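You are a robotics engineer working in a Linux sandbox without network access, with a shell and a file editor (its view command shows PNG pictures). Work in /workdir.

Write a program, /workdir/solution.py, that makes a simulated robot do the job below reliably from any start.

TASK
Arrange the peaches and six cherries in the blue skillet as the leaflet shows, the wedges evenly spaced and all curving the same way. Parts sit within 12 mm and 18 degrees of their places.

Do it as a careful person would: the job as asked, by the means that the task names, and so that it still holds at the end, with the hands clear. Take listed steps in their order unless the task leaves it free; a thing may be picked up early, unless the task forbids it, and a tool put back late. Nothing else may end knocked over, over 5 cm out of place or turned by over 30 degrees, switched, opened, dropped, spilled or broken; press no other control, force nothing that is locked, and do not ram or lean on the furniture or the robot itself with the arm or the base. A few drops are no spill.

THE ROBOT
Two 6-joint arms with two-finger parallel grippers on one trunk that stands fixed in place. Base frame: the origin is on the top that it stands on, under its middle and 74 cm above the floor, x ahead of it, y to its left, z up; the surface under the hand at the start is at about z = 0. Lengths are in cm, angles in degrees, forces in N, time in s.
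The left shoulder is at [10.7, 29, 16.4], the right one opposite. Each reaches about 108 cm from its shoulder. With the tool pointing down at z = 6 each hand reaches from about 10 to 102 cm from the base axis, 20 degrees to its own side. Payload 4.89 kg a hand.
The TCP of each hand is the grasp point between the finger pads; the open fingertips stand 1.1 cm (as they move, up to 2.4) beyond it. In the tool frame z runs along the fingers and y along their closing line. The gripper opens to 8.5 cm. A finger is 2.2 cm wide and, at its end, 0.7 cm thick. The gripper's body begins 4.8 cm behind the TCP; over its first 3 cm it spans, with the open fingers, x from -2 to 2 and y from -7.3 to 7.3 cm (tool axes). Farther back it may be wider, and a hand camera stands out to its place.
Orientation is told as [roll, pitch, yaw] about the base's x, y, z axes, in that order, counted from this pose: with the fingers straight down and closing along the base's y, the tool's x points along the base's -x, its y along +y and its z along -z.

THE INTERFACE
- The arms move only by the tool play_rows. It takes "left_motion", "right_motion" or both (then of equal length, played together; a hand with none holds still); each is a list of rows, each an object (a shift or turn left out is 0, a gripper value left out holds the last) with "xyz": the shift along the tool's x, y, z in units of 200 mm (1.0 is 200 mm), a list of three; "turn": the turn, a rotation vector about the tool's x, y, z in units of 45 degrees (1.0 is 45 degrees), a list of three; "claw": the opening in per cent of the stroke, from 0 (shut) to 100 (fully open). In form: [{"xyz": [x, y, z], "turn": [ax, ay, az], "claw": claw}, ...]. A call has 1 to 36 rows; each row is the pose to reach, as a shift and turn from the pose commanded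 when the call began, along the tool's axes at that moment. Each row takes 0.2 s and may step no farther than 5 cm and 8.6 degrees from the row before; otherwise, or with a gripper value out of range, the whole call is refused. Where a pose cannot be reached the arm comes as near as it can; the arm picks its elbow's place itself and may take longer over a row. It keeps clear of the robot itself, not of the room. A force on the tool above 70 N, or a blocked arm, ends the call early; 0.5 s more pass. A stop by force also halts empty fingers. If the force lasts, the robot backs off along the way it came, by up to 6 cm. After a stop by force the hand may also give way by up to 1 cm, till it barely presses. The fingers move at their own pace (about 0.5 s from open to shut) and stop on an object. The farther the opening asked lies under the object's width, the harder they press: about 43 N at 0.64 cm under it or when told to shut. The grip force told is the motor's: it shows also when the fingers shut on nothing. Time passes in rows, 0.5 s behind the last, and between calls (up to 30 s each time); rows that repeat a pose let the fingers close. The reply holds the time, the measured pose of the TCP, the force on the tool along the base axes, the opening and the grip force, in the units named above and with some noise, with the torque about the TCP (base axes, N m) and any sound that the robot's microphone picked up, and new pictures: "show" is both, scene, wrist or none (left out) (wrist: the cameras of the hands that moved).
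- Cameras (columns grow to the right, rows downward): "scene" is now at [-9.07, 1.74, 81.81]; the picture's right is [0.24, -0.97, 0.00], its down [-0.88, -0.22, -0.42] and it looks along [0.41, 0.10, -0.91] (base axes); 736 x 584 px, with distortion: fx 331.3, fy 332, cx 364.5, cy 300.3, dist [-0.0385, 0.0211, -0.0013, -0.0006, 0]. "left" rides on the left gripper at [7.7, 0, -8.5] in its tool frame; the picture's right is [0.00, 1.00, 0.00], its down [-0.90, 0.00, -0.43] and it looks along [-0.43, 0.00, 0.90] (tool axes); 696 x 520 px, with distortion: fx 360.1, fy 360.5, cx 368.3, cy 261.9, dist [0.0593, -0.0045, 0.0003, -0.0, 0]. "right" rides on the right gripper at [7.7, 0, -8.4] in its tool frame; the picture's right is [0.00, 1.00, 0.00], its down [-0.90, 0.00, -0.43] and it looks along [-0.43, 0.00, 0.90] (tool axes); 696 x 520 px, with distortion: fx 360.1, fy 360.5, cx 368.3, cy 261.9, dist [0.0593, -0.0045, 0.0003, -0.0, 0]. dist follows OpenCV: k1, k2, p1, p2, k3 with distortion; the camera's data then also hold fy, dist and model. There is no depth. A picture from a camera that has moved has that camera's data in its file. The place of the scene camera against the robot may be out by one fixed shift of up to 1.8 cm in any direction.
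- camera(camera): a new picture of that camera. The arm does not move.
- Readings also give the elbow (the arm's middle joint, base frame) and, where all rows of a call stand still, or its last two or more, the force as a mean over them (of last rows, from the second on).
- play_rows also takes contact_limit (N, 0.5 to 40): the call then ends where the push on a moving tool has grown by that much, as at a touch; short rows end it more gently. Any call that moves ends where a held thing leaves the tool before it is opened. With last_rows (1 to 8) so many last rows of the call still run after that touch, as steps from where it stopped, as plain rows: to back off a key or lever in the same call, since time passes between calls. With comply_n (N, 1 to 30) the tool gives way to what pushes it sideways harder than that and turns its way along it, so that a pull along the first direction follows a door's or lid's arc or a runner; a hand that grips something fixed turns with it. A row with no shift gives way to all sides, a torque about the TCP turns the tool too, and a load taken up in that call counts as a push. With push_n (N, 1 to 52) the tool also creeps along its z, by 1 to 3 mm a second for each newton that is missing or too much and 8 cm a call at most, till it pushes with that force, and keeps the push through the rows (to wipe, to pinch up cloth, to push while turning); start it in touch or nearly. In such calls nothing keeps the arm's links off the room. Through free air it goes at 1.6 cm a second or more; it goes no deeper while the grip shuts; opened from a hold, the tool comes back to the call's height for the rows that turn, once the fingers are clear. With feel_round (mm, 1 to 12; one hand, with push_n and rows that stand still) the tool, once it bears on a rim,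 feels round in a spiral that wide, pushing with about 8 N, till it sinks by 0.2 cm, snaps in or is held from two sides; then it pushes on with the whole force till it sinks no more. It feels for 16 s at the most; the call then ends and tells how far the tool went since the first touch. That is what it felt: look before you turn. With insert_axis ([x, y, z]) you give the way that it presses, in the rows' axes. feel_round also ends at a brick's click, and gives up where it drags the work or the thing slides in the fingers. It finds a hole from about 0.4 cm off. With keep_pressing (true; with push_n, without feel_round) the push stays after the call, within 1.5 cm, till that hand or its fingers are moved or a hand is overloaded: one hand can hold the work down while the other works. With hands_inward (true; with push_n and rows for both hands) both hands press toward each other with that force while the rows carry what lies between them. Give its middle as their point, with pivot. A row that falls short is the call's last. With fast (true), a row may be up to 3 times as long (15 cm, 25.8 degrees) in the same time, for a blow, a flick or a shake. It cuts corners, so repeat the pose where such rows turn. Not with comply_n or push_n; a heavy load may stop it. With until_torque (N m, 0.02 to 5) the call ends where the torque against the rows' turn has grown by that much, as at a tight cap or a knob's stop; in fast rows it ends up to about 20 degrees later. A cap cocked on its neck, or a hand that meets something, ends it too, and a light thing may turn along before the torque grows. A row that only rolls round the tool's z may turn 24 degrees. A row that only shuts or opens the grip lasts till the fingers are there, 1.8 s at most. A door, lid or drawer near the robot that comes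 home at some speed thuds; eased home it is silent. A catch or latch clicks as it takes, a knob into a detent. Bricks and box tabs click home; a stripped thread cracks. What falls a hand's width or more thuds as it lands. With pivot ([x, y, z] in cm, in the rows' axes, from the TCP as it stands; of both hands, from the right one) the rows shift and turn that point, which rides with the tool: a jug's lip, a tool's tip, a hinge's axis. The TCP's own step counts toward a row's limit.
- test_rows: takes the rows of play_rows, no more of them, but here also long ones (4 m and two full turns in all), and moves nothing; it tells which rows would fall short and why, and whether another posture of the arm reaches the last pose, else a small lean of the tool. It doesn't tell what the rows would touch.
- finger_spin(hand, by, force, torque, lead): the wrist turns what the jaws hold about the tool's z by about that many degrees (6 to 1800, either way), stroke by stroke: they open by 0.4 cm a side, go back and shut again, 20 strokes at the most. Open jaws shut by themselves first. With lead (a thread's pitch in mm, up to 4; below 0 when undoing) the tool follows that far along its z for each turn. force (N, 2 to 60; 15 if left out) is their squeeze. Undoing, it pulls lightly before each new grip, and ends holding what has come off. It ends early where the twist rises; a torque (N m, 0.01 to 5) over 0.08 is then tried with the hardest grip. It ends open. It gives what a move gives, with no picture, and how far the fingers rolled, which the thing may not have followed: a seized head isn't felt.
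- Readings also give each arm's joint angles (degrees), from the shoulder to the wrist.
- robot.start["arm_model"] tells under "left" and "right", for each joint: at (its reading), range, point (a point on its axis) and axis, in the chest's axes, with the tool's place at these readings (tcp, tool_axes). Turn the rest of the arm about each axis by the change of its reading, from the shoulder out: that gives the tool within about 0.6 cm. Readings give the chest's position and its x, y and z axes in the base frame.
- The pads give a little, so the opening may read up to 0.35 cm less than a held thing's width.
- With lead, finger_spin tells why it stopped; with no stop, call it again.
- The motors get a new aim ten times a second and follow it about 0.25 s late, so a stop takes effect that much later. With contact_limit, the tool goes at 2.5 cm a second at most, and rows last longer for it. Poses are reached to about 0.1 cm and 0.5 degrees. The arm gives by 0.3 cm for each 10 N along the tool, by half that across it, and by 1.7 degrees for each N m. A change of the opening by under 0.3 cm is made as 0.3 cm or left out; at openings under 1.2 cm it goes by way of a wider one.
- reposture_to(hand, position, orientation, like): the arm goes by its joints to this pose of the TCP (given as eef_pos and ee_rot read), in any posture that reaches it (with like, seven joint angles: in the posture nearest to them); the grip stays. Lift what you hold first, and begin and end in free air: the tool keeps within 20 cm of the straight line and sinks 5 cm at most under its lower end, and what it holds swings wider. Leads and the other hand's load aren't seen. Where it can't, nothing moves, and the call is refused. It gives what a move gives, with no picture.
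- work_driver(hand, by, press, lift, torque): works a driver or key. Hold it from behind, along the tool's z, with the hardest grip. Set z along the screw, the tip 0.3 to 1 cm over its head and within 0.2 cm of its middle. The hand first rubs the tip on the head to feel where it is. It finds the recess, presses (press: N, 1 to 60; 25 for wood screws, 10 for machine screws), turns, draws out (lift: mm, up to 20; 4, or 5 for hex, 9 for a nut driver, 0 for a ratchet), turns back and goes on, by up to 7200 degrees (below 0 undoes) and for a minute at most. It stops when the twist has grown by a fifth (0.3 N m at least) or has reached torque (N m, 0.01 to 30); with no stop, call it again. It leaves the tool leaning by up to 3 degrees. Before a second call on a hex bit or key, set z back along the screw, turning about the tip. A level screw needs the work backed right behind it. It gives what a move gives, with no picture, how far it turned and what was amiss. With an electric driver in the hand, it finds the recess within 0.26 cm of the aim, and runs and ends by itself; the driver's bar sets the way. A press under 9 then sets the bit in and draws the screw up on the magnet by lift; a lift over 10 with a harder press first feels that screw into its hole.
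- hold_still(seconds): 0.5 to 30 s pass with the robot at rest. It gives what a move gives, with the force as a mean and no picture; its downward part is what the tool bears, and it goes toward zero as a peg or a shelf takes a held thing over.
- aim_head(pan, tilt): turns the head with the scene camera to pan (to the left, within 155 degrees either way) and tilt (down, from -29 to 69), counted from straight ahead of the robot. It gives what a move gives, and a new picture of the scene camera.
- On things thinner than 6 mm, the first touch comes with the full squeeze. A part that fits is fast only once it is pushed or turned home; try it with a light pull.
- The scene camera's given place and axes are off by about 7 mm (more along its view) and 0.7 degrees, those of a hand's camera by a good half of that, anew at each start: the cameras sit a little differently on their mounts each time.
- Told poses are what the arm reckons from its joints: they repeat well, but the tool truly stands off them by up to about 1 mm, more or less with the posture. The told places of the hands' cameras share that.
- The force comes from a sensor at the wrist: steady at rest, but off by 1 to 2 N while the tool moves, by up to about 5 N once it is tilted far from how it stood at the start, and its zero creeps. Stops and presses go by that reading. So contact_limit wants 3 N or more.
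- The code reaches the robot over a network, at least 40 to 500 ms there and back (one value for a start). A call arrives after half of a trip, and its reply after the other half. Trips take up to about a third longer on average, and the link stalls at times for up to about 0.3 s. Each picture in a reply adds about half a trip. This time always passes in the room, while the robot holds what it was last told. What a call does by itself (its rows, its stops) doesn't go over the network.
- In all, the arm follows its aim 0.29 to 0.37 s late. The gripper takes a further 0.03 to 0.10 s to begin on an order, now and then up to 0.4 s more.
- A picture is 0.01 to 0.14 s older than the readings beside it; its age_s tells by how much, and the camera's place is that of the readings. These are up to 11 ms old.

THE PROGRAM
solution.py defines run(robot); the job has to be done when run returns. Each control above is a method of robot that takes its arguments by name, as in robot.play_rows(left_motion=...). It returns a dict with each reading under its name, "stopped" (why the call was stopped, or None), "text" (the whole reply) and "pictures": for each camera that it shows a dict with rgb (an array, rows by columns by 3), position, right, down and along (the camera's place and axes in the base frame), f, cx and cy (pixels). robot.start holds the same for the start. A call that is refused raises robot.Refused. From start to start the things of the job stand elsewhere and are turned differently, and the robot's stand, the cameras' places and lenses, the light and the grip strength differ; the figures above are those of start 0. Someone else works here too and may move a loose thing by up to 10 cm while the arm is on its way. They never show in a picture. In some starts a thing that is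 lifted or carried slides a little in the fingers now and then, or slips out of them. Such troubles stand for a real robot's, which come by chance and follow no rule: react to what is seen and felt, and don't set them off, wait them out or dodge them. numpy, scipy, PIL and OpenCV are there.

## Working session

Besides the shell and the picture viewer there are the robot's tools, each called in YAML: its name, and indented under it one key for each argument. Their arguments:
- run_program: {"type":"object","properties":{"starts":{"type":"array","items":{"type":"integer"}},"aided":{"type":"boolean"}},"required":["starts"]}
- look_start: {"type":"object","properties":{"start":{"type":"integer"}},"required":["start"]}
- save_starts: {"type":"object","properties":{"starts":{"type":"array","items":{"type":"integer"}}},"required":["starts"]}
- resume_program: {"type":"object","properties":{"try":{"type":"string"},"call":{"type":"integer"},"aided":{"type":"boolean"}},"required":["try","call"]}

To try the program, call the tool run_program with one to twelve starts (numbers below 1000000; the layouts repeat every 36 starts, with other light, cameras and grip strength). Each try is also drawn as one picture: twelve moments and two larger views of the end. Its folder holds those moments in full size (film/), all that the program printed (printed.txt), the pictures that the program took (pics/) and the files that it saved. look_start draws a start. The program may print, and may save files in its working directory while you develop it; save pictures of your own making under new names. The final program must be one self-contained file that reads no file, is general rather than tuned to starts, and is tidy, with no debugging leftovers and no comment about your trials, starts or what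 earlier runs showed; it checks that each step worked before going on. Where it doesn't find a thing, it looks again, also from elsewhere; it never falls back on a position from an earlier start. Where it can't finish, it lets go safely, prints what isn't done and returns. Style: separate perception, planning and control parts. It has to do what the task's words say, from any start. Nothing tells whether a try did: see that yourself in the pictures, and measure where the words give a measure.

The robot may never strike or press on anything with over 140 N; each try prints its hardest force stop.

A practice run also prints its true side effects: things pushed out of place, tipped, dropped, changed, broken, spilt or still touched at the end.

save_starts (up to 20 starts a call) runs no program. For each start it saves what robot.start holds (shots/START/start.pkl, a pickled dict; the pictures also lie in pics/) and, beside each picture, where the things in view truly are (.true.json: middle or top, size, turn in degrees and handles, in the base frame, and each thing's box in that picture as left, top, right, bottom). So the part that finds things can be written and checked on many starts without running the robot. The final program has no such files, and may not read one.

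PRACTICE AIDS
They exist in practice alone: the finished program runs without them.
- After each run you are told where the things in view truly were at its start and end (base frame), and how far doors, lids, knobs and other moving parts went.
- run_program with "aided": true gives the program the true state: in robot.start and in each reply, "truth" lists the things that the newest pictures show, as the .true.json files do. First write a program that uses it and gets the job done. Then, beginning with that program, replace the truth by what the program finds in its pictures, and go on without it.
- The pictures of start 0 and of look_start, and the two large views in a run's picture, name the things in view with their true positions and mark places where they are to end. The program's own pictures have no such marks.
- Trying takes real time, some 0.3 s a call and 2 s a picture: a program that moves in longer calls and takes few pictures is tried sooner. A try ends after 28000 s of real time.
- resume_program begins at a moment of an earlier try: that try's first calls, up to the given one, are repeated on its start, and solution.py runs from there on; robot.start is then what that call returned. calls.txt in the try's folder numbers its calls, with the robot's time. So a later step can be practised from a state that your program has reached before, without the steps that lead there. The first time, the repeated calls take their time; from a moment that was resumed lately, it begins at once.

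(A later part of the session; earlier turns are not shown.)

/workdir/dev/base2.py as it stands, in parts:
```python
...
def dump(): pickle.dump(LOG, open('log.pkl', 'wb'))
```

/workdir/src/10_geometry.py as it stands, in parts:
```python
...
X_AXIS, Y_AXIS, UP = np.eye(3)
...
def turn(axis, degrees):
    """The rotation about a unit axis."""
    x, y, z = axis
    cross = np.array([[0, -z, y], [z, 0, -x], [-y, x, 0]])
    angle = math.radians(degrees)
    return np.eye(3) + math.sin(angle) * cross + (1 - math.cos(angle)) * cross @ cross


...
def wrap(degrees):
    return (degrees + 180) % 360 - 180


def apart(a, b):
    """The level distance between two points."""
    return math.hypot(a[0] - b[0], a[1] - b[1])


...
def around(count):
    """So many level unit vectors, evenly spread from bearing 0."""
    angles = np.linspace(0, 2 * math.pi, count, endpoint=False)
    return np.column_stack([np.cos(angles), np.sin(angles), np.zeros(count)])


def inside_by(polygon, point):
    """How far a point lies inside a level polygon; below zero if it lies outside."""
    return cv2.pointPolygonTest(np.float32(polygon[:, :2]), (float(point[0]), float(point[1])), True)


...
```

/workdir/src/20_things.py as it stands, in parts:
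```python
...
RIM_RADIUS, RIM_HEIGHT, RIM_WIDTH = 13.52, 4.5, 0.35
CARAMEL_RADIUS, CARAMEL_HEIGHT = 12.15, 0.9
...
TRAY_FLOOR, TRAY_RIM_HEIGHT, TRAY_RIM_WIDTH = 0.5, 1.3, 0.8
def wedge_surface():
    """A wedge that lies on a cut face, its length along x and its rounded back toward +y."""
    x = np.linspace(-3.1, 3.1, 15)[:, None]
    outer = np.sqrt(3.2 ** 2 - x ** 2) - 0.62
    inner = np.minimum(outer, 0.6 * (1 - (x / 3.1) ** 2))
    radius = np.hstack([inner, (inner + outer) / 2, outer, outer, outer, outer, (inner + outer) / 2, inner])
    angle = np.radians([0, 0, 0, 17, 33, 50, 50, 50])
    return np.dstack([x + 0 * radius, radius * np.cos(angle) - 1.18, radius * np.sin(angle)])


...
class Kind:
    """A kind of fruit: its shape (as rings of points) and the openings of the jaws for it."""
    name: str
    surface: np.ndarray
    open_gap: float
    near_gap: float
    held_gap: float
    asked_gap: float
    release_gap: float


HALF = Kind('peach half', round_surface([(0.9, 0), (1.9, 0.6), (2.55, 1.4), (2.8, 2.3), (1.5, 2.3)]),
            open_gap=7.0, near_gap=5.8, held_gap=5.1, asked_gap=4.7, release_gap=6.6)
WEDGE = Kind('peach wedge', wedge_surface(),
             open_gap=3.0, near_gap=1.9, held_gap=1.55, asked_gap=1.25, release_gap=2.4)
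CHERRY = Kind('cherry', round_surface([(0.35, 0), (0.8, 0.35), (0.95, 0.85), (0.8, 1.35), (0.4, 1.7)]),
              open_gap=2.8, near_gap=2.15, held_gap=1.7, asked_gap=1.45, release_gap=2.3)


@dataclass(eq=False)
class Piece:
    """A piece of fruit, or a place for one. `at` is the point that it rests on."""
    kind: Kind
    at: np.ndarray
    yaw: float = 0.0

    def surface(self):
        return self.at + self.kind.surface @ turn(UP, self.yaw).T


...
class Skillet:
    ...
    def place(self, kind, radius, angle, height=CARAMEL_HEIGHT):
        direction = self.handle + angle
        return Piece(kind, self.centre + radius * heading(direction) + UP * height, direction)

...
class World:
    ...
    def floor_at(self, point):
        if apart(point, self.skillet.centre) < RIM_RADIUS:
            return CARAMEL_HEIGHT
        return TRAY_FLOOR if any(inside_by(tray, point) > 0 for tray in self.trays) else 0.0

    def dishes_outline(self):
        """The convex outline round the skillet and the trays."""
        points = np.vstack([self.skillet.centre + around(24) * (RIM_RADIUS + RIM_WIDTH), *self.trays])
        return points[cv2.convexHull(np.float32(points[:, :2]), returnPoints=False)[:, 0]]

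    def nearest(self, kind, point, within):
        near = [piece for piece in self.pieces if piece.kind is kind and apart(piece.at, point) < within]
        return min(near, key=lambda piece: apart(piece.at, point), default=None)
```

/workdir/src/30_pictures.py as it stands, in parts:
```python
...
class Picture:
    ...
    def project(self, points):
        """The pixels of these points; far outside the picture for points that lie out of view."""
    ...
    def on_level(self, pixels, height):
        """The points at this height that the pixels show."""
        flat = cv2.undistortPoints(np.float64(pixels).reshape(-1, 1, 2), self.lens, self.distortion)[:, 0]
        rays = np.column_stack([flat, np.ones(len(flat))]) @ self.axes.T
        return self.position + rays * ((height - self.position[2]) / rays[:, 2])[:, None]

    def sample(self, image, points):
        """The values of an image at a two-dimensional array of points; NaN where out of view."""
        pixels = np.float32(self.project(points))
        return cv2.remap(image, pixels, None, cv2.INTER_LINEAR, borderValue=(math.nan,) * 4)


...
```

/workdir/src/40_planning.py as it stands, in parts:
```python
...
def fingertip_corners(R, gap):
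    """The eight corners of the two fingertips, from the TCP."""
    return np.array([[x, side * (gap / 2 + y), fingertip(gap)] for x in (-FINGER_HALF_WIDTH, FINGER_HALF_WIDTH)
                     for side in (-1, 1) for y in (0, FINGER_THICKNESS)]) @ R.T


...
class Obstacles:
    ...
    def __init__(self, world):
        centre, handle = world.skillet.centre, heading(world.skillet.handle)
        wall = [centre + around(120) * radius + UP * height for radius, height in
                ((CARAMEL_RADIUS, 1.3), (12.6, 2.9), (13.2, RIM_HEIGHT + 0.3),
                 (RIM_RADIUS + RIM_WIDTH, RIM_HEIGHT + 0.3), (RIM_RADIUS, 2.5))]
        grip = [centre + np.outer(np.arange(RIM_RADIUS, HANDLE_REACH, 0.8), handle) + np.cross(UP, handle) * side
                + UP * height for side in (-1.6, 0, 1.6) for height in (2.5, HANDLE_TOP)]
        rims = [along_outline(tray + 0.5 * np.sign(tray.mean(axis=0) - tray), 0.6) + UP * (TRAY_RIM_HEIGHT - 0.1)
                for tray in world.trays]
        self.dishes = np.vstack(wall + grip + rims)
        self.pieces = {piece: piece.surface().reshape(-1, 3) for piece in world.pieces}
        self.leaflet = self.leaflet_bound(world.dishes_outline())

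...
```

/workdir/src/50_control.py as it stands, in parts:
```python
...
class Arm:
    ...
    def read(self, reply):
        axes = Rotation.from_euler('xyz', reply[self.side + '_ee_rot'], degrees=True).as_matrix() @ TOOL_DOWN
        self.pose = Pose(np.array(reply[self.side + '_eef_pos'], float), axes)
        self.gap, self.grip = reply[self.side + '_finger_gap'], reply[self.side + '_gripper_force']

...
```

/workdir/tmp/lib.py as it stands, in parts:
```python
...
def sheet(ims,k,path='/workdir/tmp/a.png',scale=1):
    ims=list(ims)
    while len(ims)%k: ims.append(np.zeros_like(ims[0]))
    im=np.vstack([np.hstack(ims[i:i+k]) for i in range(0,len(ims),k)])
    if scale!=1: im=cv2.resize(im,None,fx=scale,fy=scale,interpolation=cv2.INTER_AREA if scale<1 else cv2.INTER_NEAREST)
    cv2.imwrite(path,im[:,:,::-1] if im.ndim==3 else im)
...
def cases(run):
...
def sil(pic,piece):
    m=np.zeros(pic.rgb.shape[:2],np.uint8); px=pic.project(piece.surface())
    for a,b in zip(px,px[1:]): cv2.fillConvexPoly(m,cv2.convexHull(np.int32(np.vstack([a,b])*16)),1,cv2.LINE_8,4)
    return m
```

View /workdir/tmp/a.png

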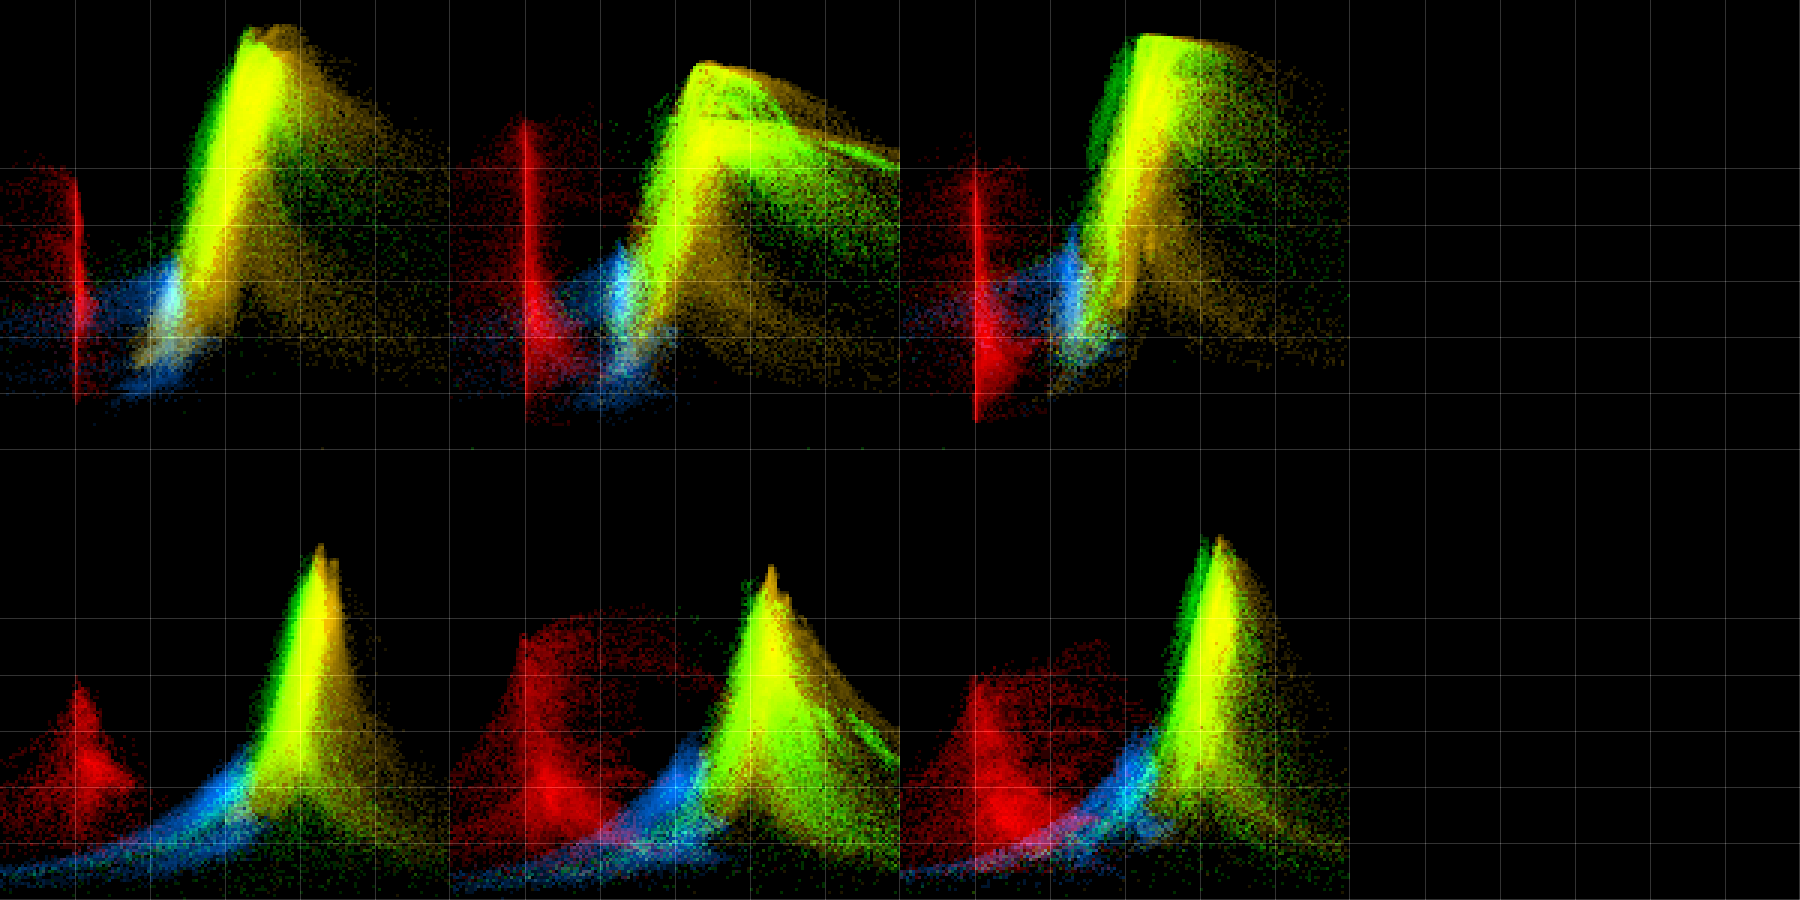

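```bash
cd /workdir && cat > tmp/c3.py <<'E'
exec(open('/workdir/tmp/lib.py').read())
rows=[]
for run,ns in (('032_start13',(448,)),('032_start15',(131,500)),('032_start26',(520,))):
    C=list(cases(run))
    for n in ns:
        l,pic,world,T=min(C,key=lambda c:abs(c[0]['n']-n)); r,g,b=cv2.split(pic.colour)
        hue=(g-b)/np.maximum(r-b,0.05)
        f1=np.clip((hue-0.48)/0.08,-1,1)*np.clip((r-b-0.1)/0.1,0,1)
        f2=np.clip((r-g)/(r+0.02)/0.5-1,-1,1)*2
        f3=(g-0.5*r-0.5*b)*10
        v=lambda f: np.dstack([np.uint8(np.clip(f*127+128,0,255))]*3)
        rows+= [x[0:350,130:600] for x in (pic.rgb,v(f1),v(f3),v(f2))]
sheet(rows,4,scale=1)
E
python3 tmp/c3.py
```

```text
(no output)
```

View /workdir/tmp/a.png

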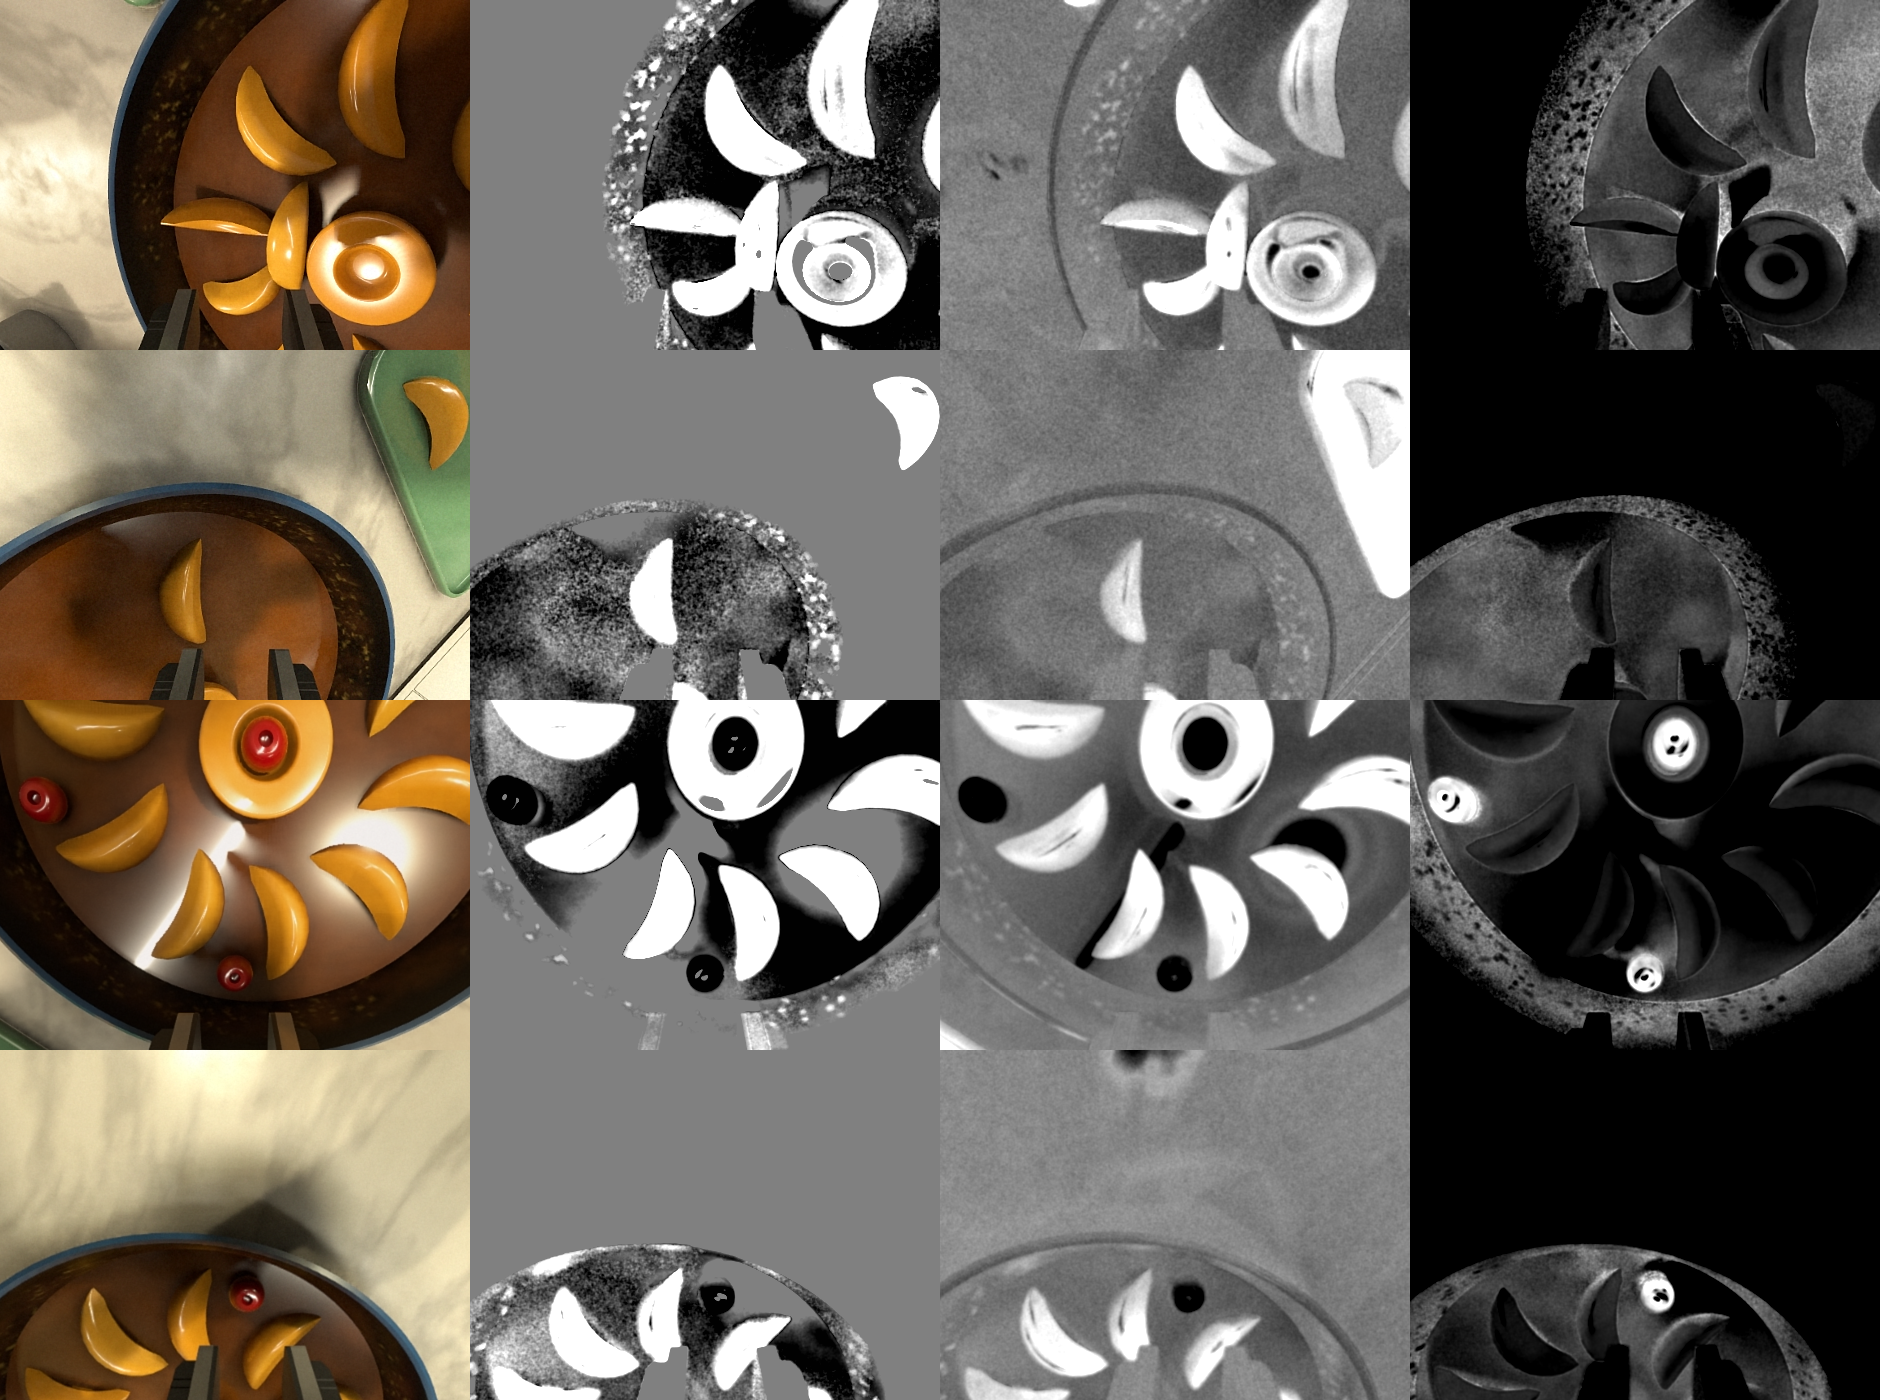

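```bash
cd /workdir && python3 - <<'E'
def sub(path,a,b):
    s=open(path).read(); assert s.count(a)==1,(path,a,s.count(a)); open(path,'w').write(s.replace(a,b))
sub('src/20_things.py','np.linspace(-3.1, 3.1, 15)','np.linspace(-3.1, 3.1, 13)')
sub('src/20_things.py','''    """A piece of fruit, or a place for one. `at` is the point that it rests on."""
    kind: Kind
    at: np.ndarray
    yaw: float = 0.0

    def surface(self):
        return self.at + self.kind.surface @ turn(UP, self.yaw).T
''','''    """A piece of fruit, or a place for one. `at` lies under its middle, level with its lowest point."""
    kind: Kind
    at: np.ndarray
    yaw: float = 0.0
    roll: float = 0.0
    pitch: float = 0.0
    propped: bool = False

    @property
    def lies_flat(self):
        return not self.propped and not self.roll

    @cached_property
    def surface(self):
        axes = turn(UP, self.yaw) @ turn(Y_AXIS, self.pitch) @ turn(X_AXIS, self.roll)
        shape = (self.kind.surface - UP * self.kind.middle) @ axes.T
        return shape + self.at - UP * shape[..., 2].min()
''')
sub('src/20_things.py','''    surface: np.ndarray
    open_gap''','''    surface: np.ndarray
    middle: float
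    open_gap''')
sub('src/20_things.py','(1.5, 2.3)]),\n            open_gap','(1.5, 2.3)]), middle=1.2,\n            open_gap')
sub('src/20_things.py','wedge_surface(),\n','wedge_surface(), middle=0.6,\n')
sub('src/20_things.py','(0.4, 1.7)]),\n','(0.4, 1.7)]), middle=0.85,\n')
sub('src/20_things.py','''

@dataclass(eq=False)
class Piece:''','''ON_ITS_BACK = -115.0  # the roll of a wedge that stands on its rounded back like a boat
HOLLOW_RADIUS, HOLLOW_FLOOR = 1.5, 1.4


@dataclass(eq=False)
class Piece:''')
sub('src/40_planning.py','piece.surface().reshape','piece.surface.reshape')
E
sed -i 's/\.surface()/.surface/g' tmp/lib.py
cat > src/35_fruit.py <<'E'


# ---------------------------------------------------------------- the fruit

def cherry_votes(picture):
    """For each pixel, from 1 where it has a cherry's colour to -1 where it has not."""
    red, green, blue = cv2.split(picture.colour)
    purple = ((red + blue) / 2 - green) / (red + 0.05)
    votes = np.minimum((purple - 0.19) / 0.04, (red - np.maximum(green, blue) - 0.05) / 0.03)
    return without_holes(np.clip(votes, -1, 1))


def peach_votes(picture):
    """For each pixel, from 1 where it has a peach's colour to -1 where it has not."""
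    red, green, blue = cv2.split(picture.colour)
    yellow = green - (red + blue) / 2
    not_green = np.where(picture.rgb[..., 0] > 245, 1, (red - green) / 0.04)
    votes = np.minimum.reduce([(yellow - 0.008) / 0.015, (red - blue - 0.14) / 0.05, not_green])
    return without_holes(np.clip(votes, -1, 1))


def without_holes(votes):
    """The votes with the glints and hollows inside a patch counted for it."""
    contours, tree = cv2.findContours(np.uint8(votes > 0.5), cv2.RETR_CCOMP, cv2.CHAIN_APPROX_SIMPLE)
    holes = [contour for i, contour in enumerate(contours) if tree[0, i, 3] >= 0
             and cv2.contourArea(contour) < 0.5 * cv2.contourArea(contours[tree[0, i, 3]])]
    return cv2.fillPoly(np.float32(votes), holes, 1.0)


def hull_mask(shape, pixels):
    return cv2.fillConvexPoly(np.zeros(shape[:2], np.uint8), cv2.convexHull(np.int32(pixels)), 1) > 0


def open_view(picture, skillet, inside):
    """Where the picture shows the skillet's inside, or else what lies outside it, without the hand in the way."""
    height, width = shape = picture.rgb.shape[:2]
    rim = picture.project(skillet.centre + around(90) * RIM_RADIUS + UP * RIM_HEIGHT)
    foot = picture.project(skillet.centre + around(90) * CARAMEL_RADIUS)
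    area = hull_mask(shape, rim) if inside else ~hull_mask(shape, np.vstack([rim, foot]))
    tips = picture.project(picture.in_the_way)
    sides = [[x, y] for x in (0, width) for y in (0.7 * height, height)]
    return area & ~hull_mask(shape, np.vstack([tips, sides]))


class Evidence:
    """The votes of one picture for fruit of one colour; they are 0 where it shows nothing."""

    def __init__(self, picture, votes, shown):
        self.picture, self.shown = picture, shown
        self.votes = votes * shown
        self.unexplained = self.votes.copy()

    def cover(self, piece):
        """The window of the picture round a piece, the piece's silhouette in it, and its whole area."""
        pixels = self.picture.project(piece.surface)
        low = np.int32(pixels.min(axis=(0, 1)))
        size = np.minimum(np.int32(pixels.max(axis=(0, 1))) + 2 - low, 400)
        mask = np.zeros(size[::-1], np.uint8)
        rings = np.int32((pixels - low) * 16)
        for first in range(0, len(rings) - 1, 3):
            cv2.fillConvexPoly(mask, cv2.convexHull(rings[first:first + 4].reshape(-1, 2)), 1, cv2.LINE_8, 4)
        (left, top), (right, bottom) = np.clip([low, low + size], 0, self.shown.shape[::-1])
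        inner = mask[max(top - low[1], 0):, max(left - low[0], 0):][:bottom - top, :right - left]
        return np.s_[top:bottom, left:right], inner > 0, max(cv2.countNonZero(mask), 1)

    def pixel_size(self, point):
        return max((point - self.picture.position) @ self.picture.axes[:, 2], 1.0) / self.picture.lens[0, 0]

    def gain(self, piece):
        """The square centimetres of fruit that a piece would explain, less those that speak against it."""
        window, mask, _ = self.cover(piece)
        return self.unexplained[window][mask].sum() * self.pixel_size(piece.at) ** 2

    def share_shown(self, piece):
        window, mask, area = self.cover(piece)
        return self.shown[window][mask].sum() / area

    def agreement(self, piece):
        """The mean vote on as much of the piece as is shown."""
        window, mask, _ = self.cover(piece)
        return self.votes[window][mask].sum() / max(self.shown[window][mask].sum(), 1)

    def leave_to_explain(self, pieces):
        self.unexplained = self.votes.copy()
        for piece in pieces:
            window, mask, _ = self.cover(piece)
            self.unexplained[window][mask] = np.minimum(self.votes[window][mask], 0)

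    def thick_spots(self, height, least):
        """Points at a height under the middles of unexplained patches that are at least so thick."""
        depth = cv2.distanceTransform(np.uint8(self.unexplained > 0.3), cv2.DIST_L2, 3)
        rows, columns = np.nonzero((depth > 2.5) & (depth == cv2.dilate(depth, np.ones((21, 21)))))
        if not len(rows):
            return []
        points = self.picture.on_level(np.column_stack([columns, rows]), height)
        return [(2 * radius * self.pixel_size(point), point) for radius, point in zip(depth[rows, columns], points)
                if 2 * radius * self.pixel_size(point) > least and self.picture.looks_down_on(point)]


def climb(piece, views, steps, rounds):
    """Move a piece by ever smaller steps to where it explains the most. Returns its gain and the piece."""
    def moved(piece, change):
        at = piece.at + turn(UP, piece.yaw) @ change[:3]
        return replace(piece, at=at, yaw=piece.yaw + change[3], roll=piece.roll + change[4], pitch=piece.pitch + change[5])

    changes = np.diag(steps)[np.nonzero(steps)]
    changes = np.vstack([changes, -changes])
    best, floor = sum(view.gain(piece) for view in views), piece.at[2] - 1e-6
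    for _ in range(12 * rounds):
        before = best
        for change in changes:
            trial = moved(piece, change)
            gain = sum(view.gain(trial) for view in views) if trial.at[2] > floor else -math.inf
            if gain > best:
                best, piece = gain, trial
        if best == before:
            changes, rounds = changes / 2, rounds - 1
            if not rounds:
                break
    return best, piece


def fit_flat(piece, views, step, rounds):
    return climb(piece, views, step * np.array([1, 1, 0, 18 * (piece.kind is WEDGE), 0, 0]), rounds)


def fit_freely(piece, views):
    """The best fit of a piece that may be propped up or turned over; it takes more than one view."""
    steps = np.array([0.5, 0.5, 0.5, 12, 20, 12]) * ([1, 1, 1, 0, 0, 0] if piece.kind is CHERRY else 1)
    rolls = {WEDGE: range(-115, 245, 45), HALF: (0, 180), CHERRY: (0,)}[piece.kind]
    fits = [climb(replace(piece, roll=roll, pitch=0.0, propped=True), views, steps, 3) for roll in rolls]
    return max(fits, key=lambda fit: fit[0])


def agreement(piece, views):
    return min((view.agreement(piece) for view in views if view.share_shown(piece) > 0.5), default=-1)


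def fit_at(spot, thickness, kind, views, world):
    """The piece of a kind that best explains a thick spot."""
    at = np.append(spot[:2], world.support_at(spot, kind))
    guesses = [Piece(kind, at, yaw) for yaw in range(0, 360, 20 if kind is WEDGE else 360)]
    guesses.sort(key=lambda guess: -sum(view.gain(guess) for view in views))
    _, piece = max((fit_flat(guess, views, 0.6, 2) for guess in guesses[:4]), key=lambda fit: fit[0])
    return fit_flat(piece, views, 0.2, 2)[1]


def settle(piece, views, world):
    """A piece's exact place. If it does not seem to lie flat, more than one view tells how it lies."""
    floor = np.append(piece.at[:2], world.support_at(piece.at, piece.kind))
    gain, piece = fit_flat(replace(piece, at=floor), views, 0.15, 3)
    if len(views) > 1 and agreement(piece, views) < 0.85:
        others = [fit_freely(piece, views)]
        if piece.kind is WEDGE:
            boat_gain, boat = fit_flat(replace(piece, roll=ON_ITS_BACK), views, 0.6, 4)
            others.append((boat_gain * 1.06, boat))
        other_gain, other = max(others, key=lambda fit: fit[0])
        if other_gain > 1.15 * gain:
            return other
    return piece


def explain(views, world, kinds, wanted):
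    """The pieces of these kinds that explain the views' patches, the thickest patch first."""
    pieces, tried = [], []
    while len(tried) < 30:
        spots = [spot for view in views for spot in view.thick_spots(TRAY_FLOOR + 1, 0.9)
                 if wanted(spot[1]) and all(apart(spot[1], other) > 0.8 for other in tried)]
        if not spots:
            break
        thickness, spot = max(spots, key=lambda spot: spot[0])
        tried.append(spot)
        for kind in kinds:
            if kind is HALF and thickness < 3.6:
                continue
            piece = fit_at(spot, thickness, kind, views, world)
            if max(view.gain(piece) for view in views) > kind.least_area:
                pieces.append(piece)
                break
        for view in views:
            view.leave_to_explain(pieces)
    for index, piece in enumerate(pieces):
        for view in views:
            view.leave_to_explain(pieces[:index] + pieces[index + 1:])
        pieces[index] = settle(piece, views, world)
    return pieces


def find_pieces(pictures, world, wanted):
    found = []
    for inside in (True, False):
        shown = [open_view(picture, world.skillet, inside) for picture in pictures]
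        here = lambda point: wanted(point) and (apart(point, world.skillet.centre) < RIM_RADIUS) == inside
        for votes, kinds in ((peach_votes, (HALF, WEDGE)), (cherry_votes, (CHERRY,))):
            views = [Evidence(picture, votes(picture), area) for picture, area in zip(pictures, shown)]
            for piece in explain(views, replace(world, pieces=found), kinds, here):
                piece.shown = max(view.share_shown(piece) for view in views); piece.agree = agreement(piece, views)
                found.append(piece)
    return found
E
python3 - <<'E'
def sub(path,a,b):
    s=open(path).read(); assert s.count(a)==1,(path,a,s.count(a)); open(path,'w').write(s.replace(a,b))
p='/workdir/src/20_things.py'
sub(p,"    middle: float\n","    middle: float\n    least_area: float\n")
sub(p,"middle=1.2,","middle=1.2, least_area=15,"); sub(p,"middle=0.6,","middle=0.6, least_area=3.5,"); sub(p,"middle=0.85,","middle=0.85, least_area=1.0,")
sub(p,'''    def dishes_outline''','''    def support_at(self, point, kind):
        """The height at which a piece rests here; a cherry may sit in the half's hollow."""
        half = self.nearest(HALF, point, HOLLOW_RADIUS) if kind is CHERRY else None
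        return half.at[2] + HOLLOW_FLOOR if half else self.floor_at(point)

    def on_a_dish(self, point, margin=0.0):
        return (apart(point, self.skillet.centre) < RIM_RADIUS + margin
                or any(inside_by(tray, point) > -margin for tray in self.trays))

    def dishes_outline''')
p='/workdir/src/30_pictures.py'
sub(p,'''    def sample(self, image''','''    def looks_down_on(self, point):
        """Whether the camera sees a point steeply enough to judge what lies there."""
        return apart(point, self.position) < 1.2 * (self.position[2] - point[2])

    def sample(self, image''')
E
cat > tmp/p1.py <<'E'
exec(open('/workdir/tmp/lib.py').read())
import multiprocessing as mp
def prep(l,pic):
    pose,gap=pic.hand; tips=pose.p+fingertip_corners(pose.R,gap+0.6)
    if l['arms'][l['cam'][0]]['load']: tips=np.vstack([tips+pose.R[:,0]*s+pose.R[:,2]*1.0 for s in (-3,3)])
    pic.in_the_way=tips
def one(run):
    out=[]
    for l,pic,world,T in cases(run):
        prep(l,pic); t0=time.time()
        F=find_pieces([pic],world,lambda p:world.on_a_dish(p,1.0)); dt=time.time()-t0
        for f in F:
            c=[t for t in T if t.kind is f.kind and apart(t.at,f.at)<1.5]
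            if c:
                t=min(c,key=lambda t:apart(t.at,f.at)); d=turn(UP,t.yaw).T@(f.at-t.at)
                out.append((run,l['n'],f.kind.name,'ok' if f.kind is not WEDGE or abs(t.t['tilt']-25)<6 else 'odd',d[0],d[1],wrap(f.yaw-t.yaw) if f.kind is WEDGE else 0,f.shown,f.agree,dt,f.at))
            else: out.append((run,l['n'],f.kind.name,'false' if len(l['truth'])<16 else 'unlisted',0,0,0,f.shown,f.agree,dt,f.at))
        for t in T:
            if not any(f.kind is t.kind and apart(t.at,f.at)<1.5 for f in F) and pic.looks_down_on(t.at):
                inside=apart(t.at,world.skillet.centre)<13.5; v=Evidence(pic,peach_votes(pic),open_view(pic,world.skillet,inside))
                if v.share_shown(t)>0.7: out.append((run,l['n'],t.kind.name,'missed',0,0,0,v.share_shown(t),0,dt,t.at))
    return out
if __name__=='__main__':
    runs=sys.argv[1:]
    with mp.Pool(2) as P: R=sum(P.map(one,runs),[])
    pickle.dump(R,open('/workdir/tmp/R.pkl','wb'))
    print('time',np.percentile([r[9] for r in R],[50,100]))
    for k in ('peach wedge','peach half','cherry'):
        for lo,hi in ((0.97,2),(0.85,0.97),(0.6,0.85)):
            A=np.array([r[4:9] for r in R if r[2]==k and r[3]=='ok' and lo<=r[7]<hi])
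            if len(A): print(k,lo,len(A),'mean',A[:,:3].mean(0),'p95',np.percentile(np.abs(A[:,:3]),95,axis=0),'max',np.abs(A[:,:3]).max(0),'agree',np.percentile(A[:,4],[0,1,5,50]))
    bad=[r for r in R if r[7]>0.85 and (r[3] in('false','missed','odd') or r[3]=='ok' and (np.hypot(r[4],r[5])>0.45 or abs(r[6])>8 or r[8]<0.6))]
    print(len(bad))
    for r in bad[:30]: print(r[0][-7:],r[1],r[2],r[3],np.array(r[4:9]),r[10])
E
OMP_NUM_THREADS=1 python3 tmp/p1.py 032_start13 032_start15 032_start26
```

```text
time [0.24 0.39]
peach wedge 0.97 549 mean [ 0.07 -0.07 -4.62] p95 [0.34 0.23 2.93] max [  0.93   0.79 178.2 ] agree [0.31 0.41 0.75 0.95]
peach wedge 0.85 62 mean [ 0.02  0.01 -6.7 ] p95 [  0.47   0.28 174.88] max [  0.66   0.43 179.8 ] agree [0.46 0.46 0.55 0.97]
peach wedge 0.6 100 mean [-0.06 -0.03 21.97] p95 [  0.44   0.53 171.64] max [  0.83   0.77 178.8 ] agree [0.55 0.55 0.61 0.94]
peach half 0.97 64 mean [ 0.03 -0.03  0.  ] p95 [0.14 0.17 0.  ] max [0.17 0.19 0.  ] agree [0.43 0.5  0.68 0.95]
peach half 0.85 17 mean [ 0.07 -0.07  0.  ] p95 [0.14 0.18 0.  ] max [0.16 0.2  0.  ] agree [0.73 0.74 0.8  0.95]
peach half 0.6 2 mean [-0.08  0.06  0.  ] p95 [0.08 0.07 0.  ] max [0.08 0.07 0.  ] agree [0.97 0.97 0.97 0.97]
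cherry 0.97 99 mean [0.04 0.03 0.  ] p95 [0.2  0.24 0.  ] max [0.67 0.49 0.  ] agree [0.23 0.3  0.32 0.53]
cherry 0.85 5 mean [-0.06  0.07  0.  ] p95 [0.1  0.15 0.  ] max [0.11 0.17 0.  ] agree [0.65 0.66 0.69 0.84]
cherry 0.6 7 mean [0.14 0.26 0.  ] p95 [0.52 0.5  0.  ] max [0.53 0.51 0.  ] agree [0.67 0.67 0.71 0.86]
193
start13 42 cherry ok [ 0.18 -0.03  0.    1.    0.54] [ 21.91 -31.45   0.5 ]
start13 42 cherry ok [0.04 0.19 0.   1.   0.54] [ 22.19 -26.95   0.5 ]
start13 42 cherry ok [-0.06 -0.15  0.    1.    0.47] [ 26.89 -27.33   0.5 ]
start13 42 cherry ok [-0.04  0.01  0.    1.    0.5 ] [ 26.61 -31.64   0.5 ]
start13 42 peach half missed [0. 0. 0. 1. 0.] [ 24.8 -20.9   0.5]
start13 42 cherry missed [0. 0. 0. 1. 0.] [ 21.6 -35.7   0.5]
start13 47 cherry ok [0.01 0.16 0.   1.   0.56] [ 22.15 -26.92   0.5 ]
start13 47 cherry ok [ 0.07 -0.03  0.    1.    0.52] [ 26.87 -27.15   0.5 ]
start13 47 peach half missed [0. 0. 0. 1. 0.] [ 24.8 -20.9   0.5]
start13 92 peach half missed [0.   0.   0.   0.94 0.  ] [34.9 -3.   0.9]
start13 99 peach half missed [0.   0.   0.   0.96 0.  ] [34.9 -3.   0.9]
start13 131 peach wedge ok [ -0.43   0.31 179.4    0.89   0.52] [35.25 17.68  0.5 ]
start13 209 peach wedge missed [0. 0. 0. 1. 0.] [30.1  5.4  1.5]
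start13 213 peach wedge odd [   0.66    0.17 -175.15    0.91    0.65] [29.91  4.74  0.9 ]
start13 220 peach wedge missed [0. 0. 0. 1. 0.] [30.1  5.4  1.5]
start13 224 cherry ok [ 0.1  -0.02  0.    1.    0.54] [ 21.86 -31.38   0.5 ]
start13 224 cherry ok [ 0.04 -0.    0.    1.    0.5 ] [ 22.1  -26.94   0.5 ]
start13 224 cherry ok [-0.02 -0.05  0.    1.    0.54] [ 26.65 -31.6    0.5 ]
start13 224 cherry ok [ 0.   -0.05  0.    1.    0.46] [ 26.85 -27.23   0.5 ]
start13 224 cherry missed [0. 0. 0. 1. 0.] [ 21.6 -35.7   0.5]
start13 254 peach wedge odd [  0.81  -0.19 -12.75   0.93   0.68] [28.54  2.91  0.9 ]
start13 261 peach wedge ok [   0.16    0.35 -171.1     1.      0.42] [35.38 28.73  0.5 ]
start13 283 peach wedge odd [ 0.48  0.08 -8.    1.    0.64] [28.65  2.49  0.9 ]
start13 289 peach wedge odd [  0.68  -0.14 -10.28   0.97   0.64] [28.6   2.78  0.9 ]
start13 311 peach wedge odd [  0.89  -0.17 -12.08   0.94   0.68] [28.66  2.94  0.9 ]
start13 331 peach half missed [0.   0.   0.   0.95 0.  ] [34.9 -3.   0.9]
start13 338 peach wedge odd [ 0.95 -0.19 -9.6   1.    0.64] [28.62  2.99  0.9 ]
start13 338 peach half missed [0.   0.   0.   0.95 0.  ] [34.9 -3.   0.9]
start13 358 peach wedge odd [ 1.06  0.11 -6.    1.    0.62] [28.36  2.8   0.9 ]
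start13 358 peach half missed [0.   0.   0.   0.93 0.  ] [34.9 -3.   0.9]
```

```bash
cd /workdir && cat > tmp/p2.py <<'E'
exec(open('/workdir/tmp/p1.py').read().split('def one')[0])
ims=[]
for arg in sys.argv[1:]:
    run,ns=arg.split(':'); C=list(cases(run))
    for n in map(int,ns.split(',')):
        l,pic,world,T=min(C,key=lambda c:abs(c[0]['n']-n)); prep(l,pic)
        F=find_pieces([pic],world,lambda p:world.on_a_dish(p,1.0)); im=pic.rgb.copy()
        for p in F: cv2.drawContours(im,cv2.findContours(sil(pic,p),cv2.RETR_EXTERNAL,cv2.CHAIN_APPROX_NONE)[0],-1,(0,255,255),1)
        sh=open_view(pic,world.skillet,True)|open_view(pic,world.skillet,False)
        v=np.dstack([cherry_votes(pic),peach_votes(pic),np.where(sh,-1,0)])*127+128
        cv2.putText(im,str(l['n']),(5,25),0,0.8,(255,255,0),2)
        ims+=[im[:380],np.uint8(v)[:380]]
sheet(ims,4,scale=0.7)
E
python3 tmp/p2.py 032_start13:42,47,92,131,261,331
```

```text
(no output)
```

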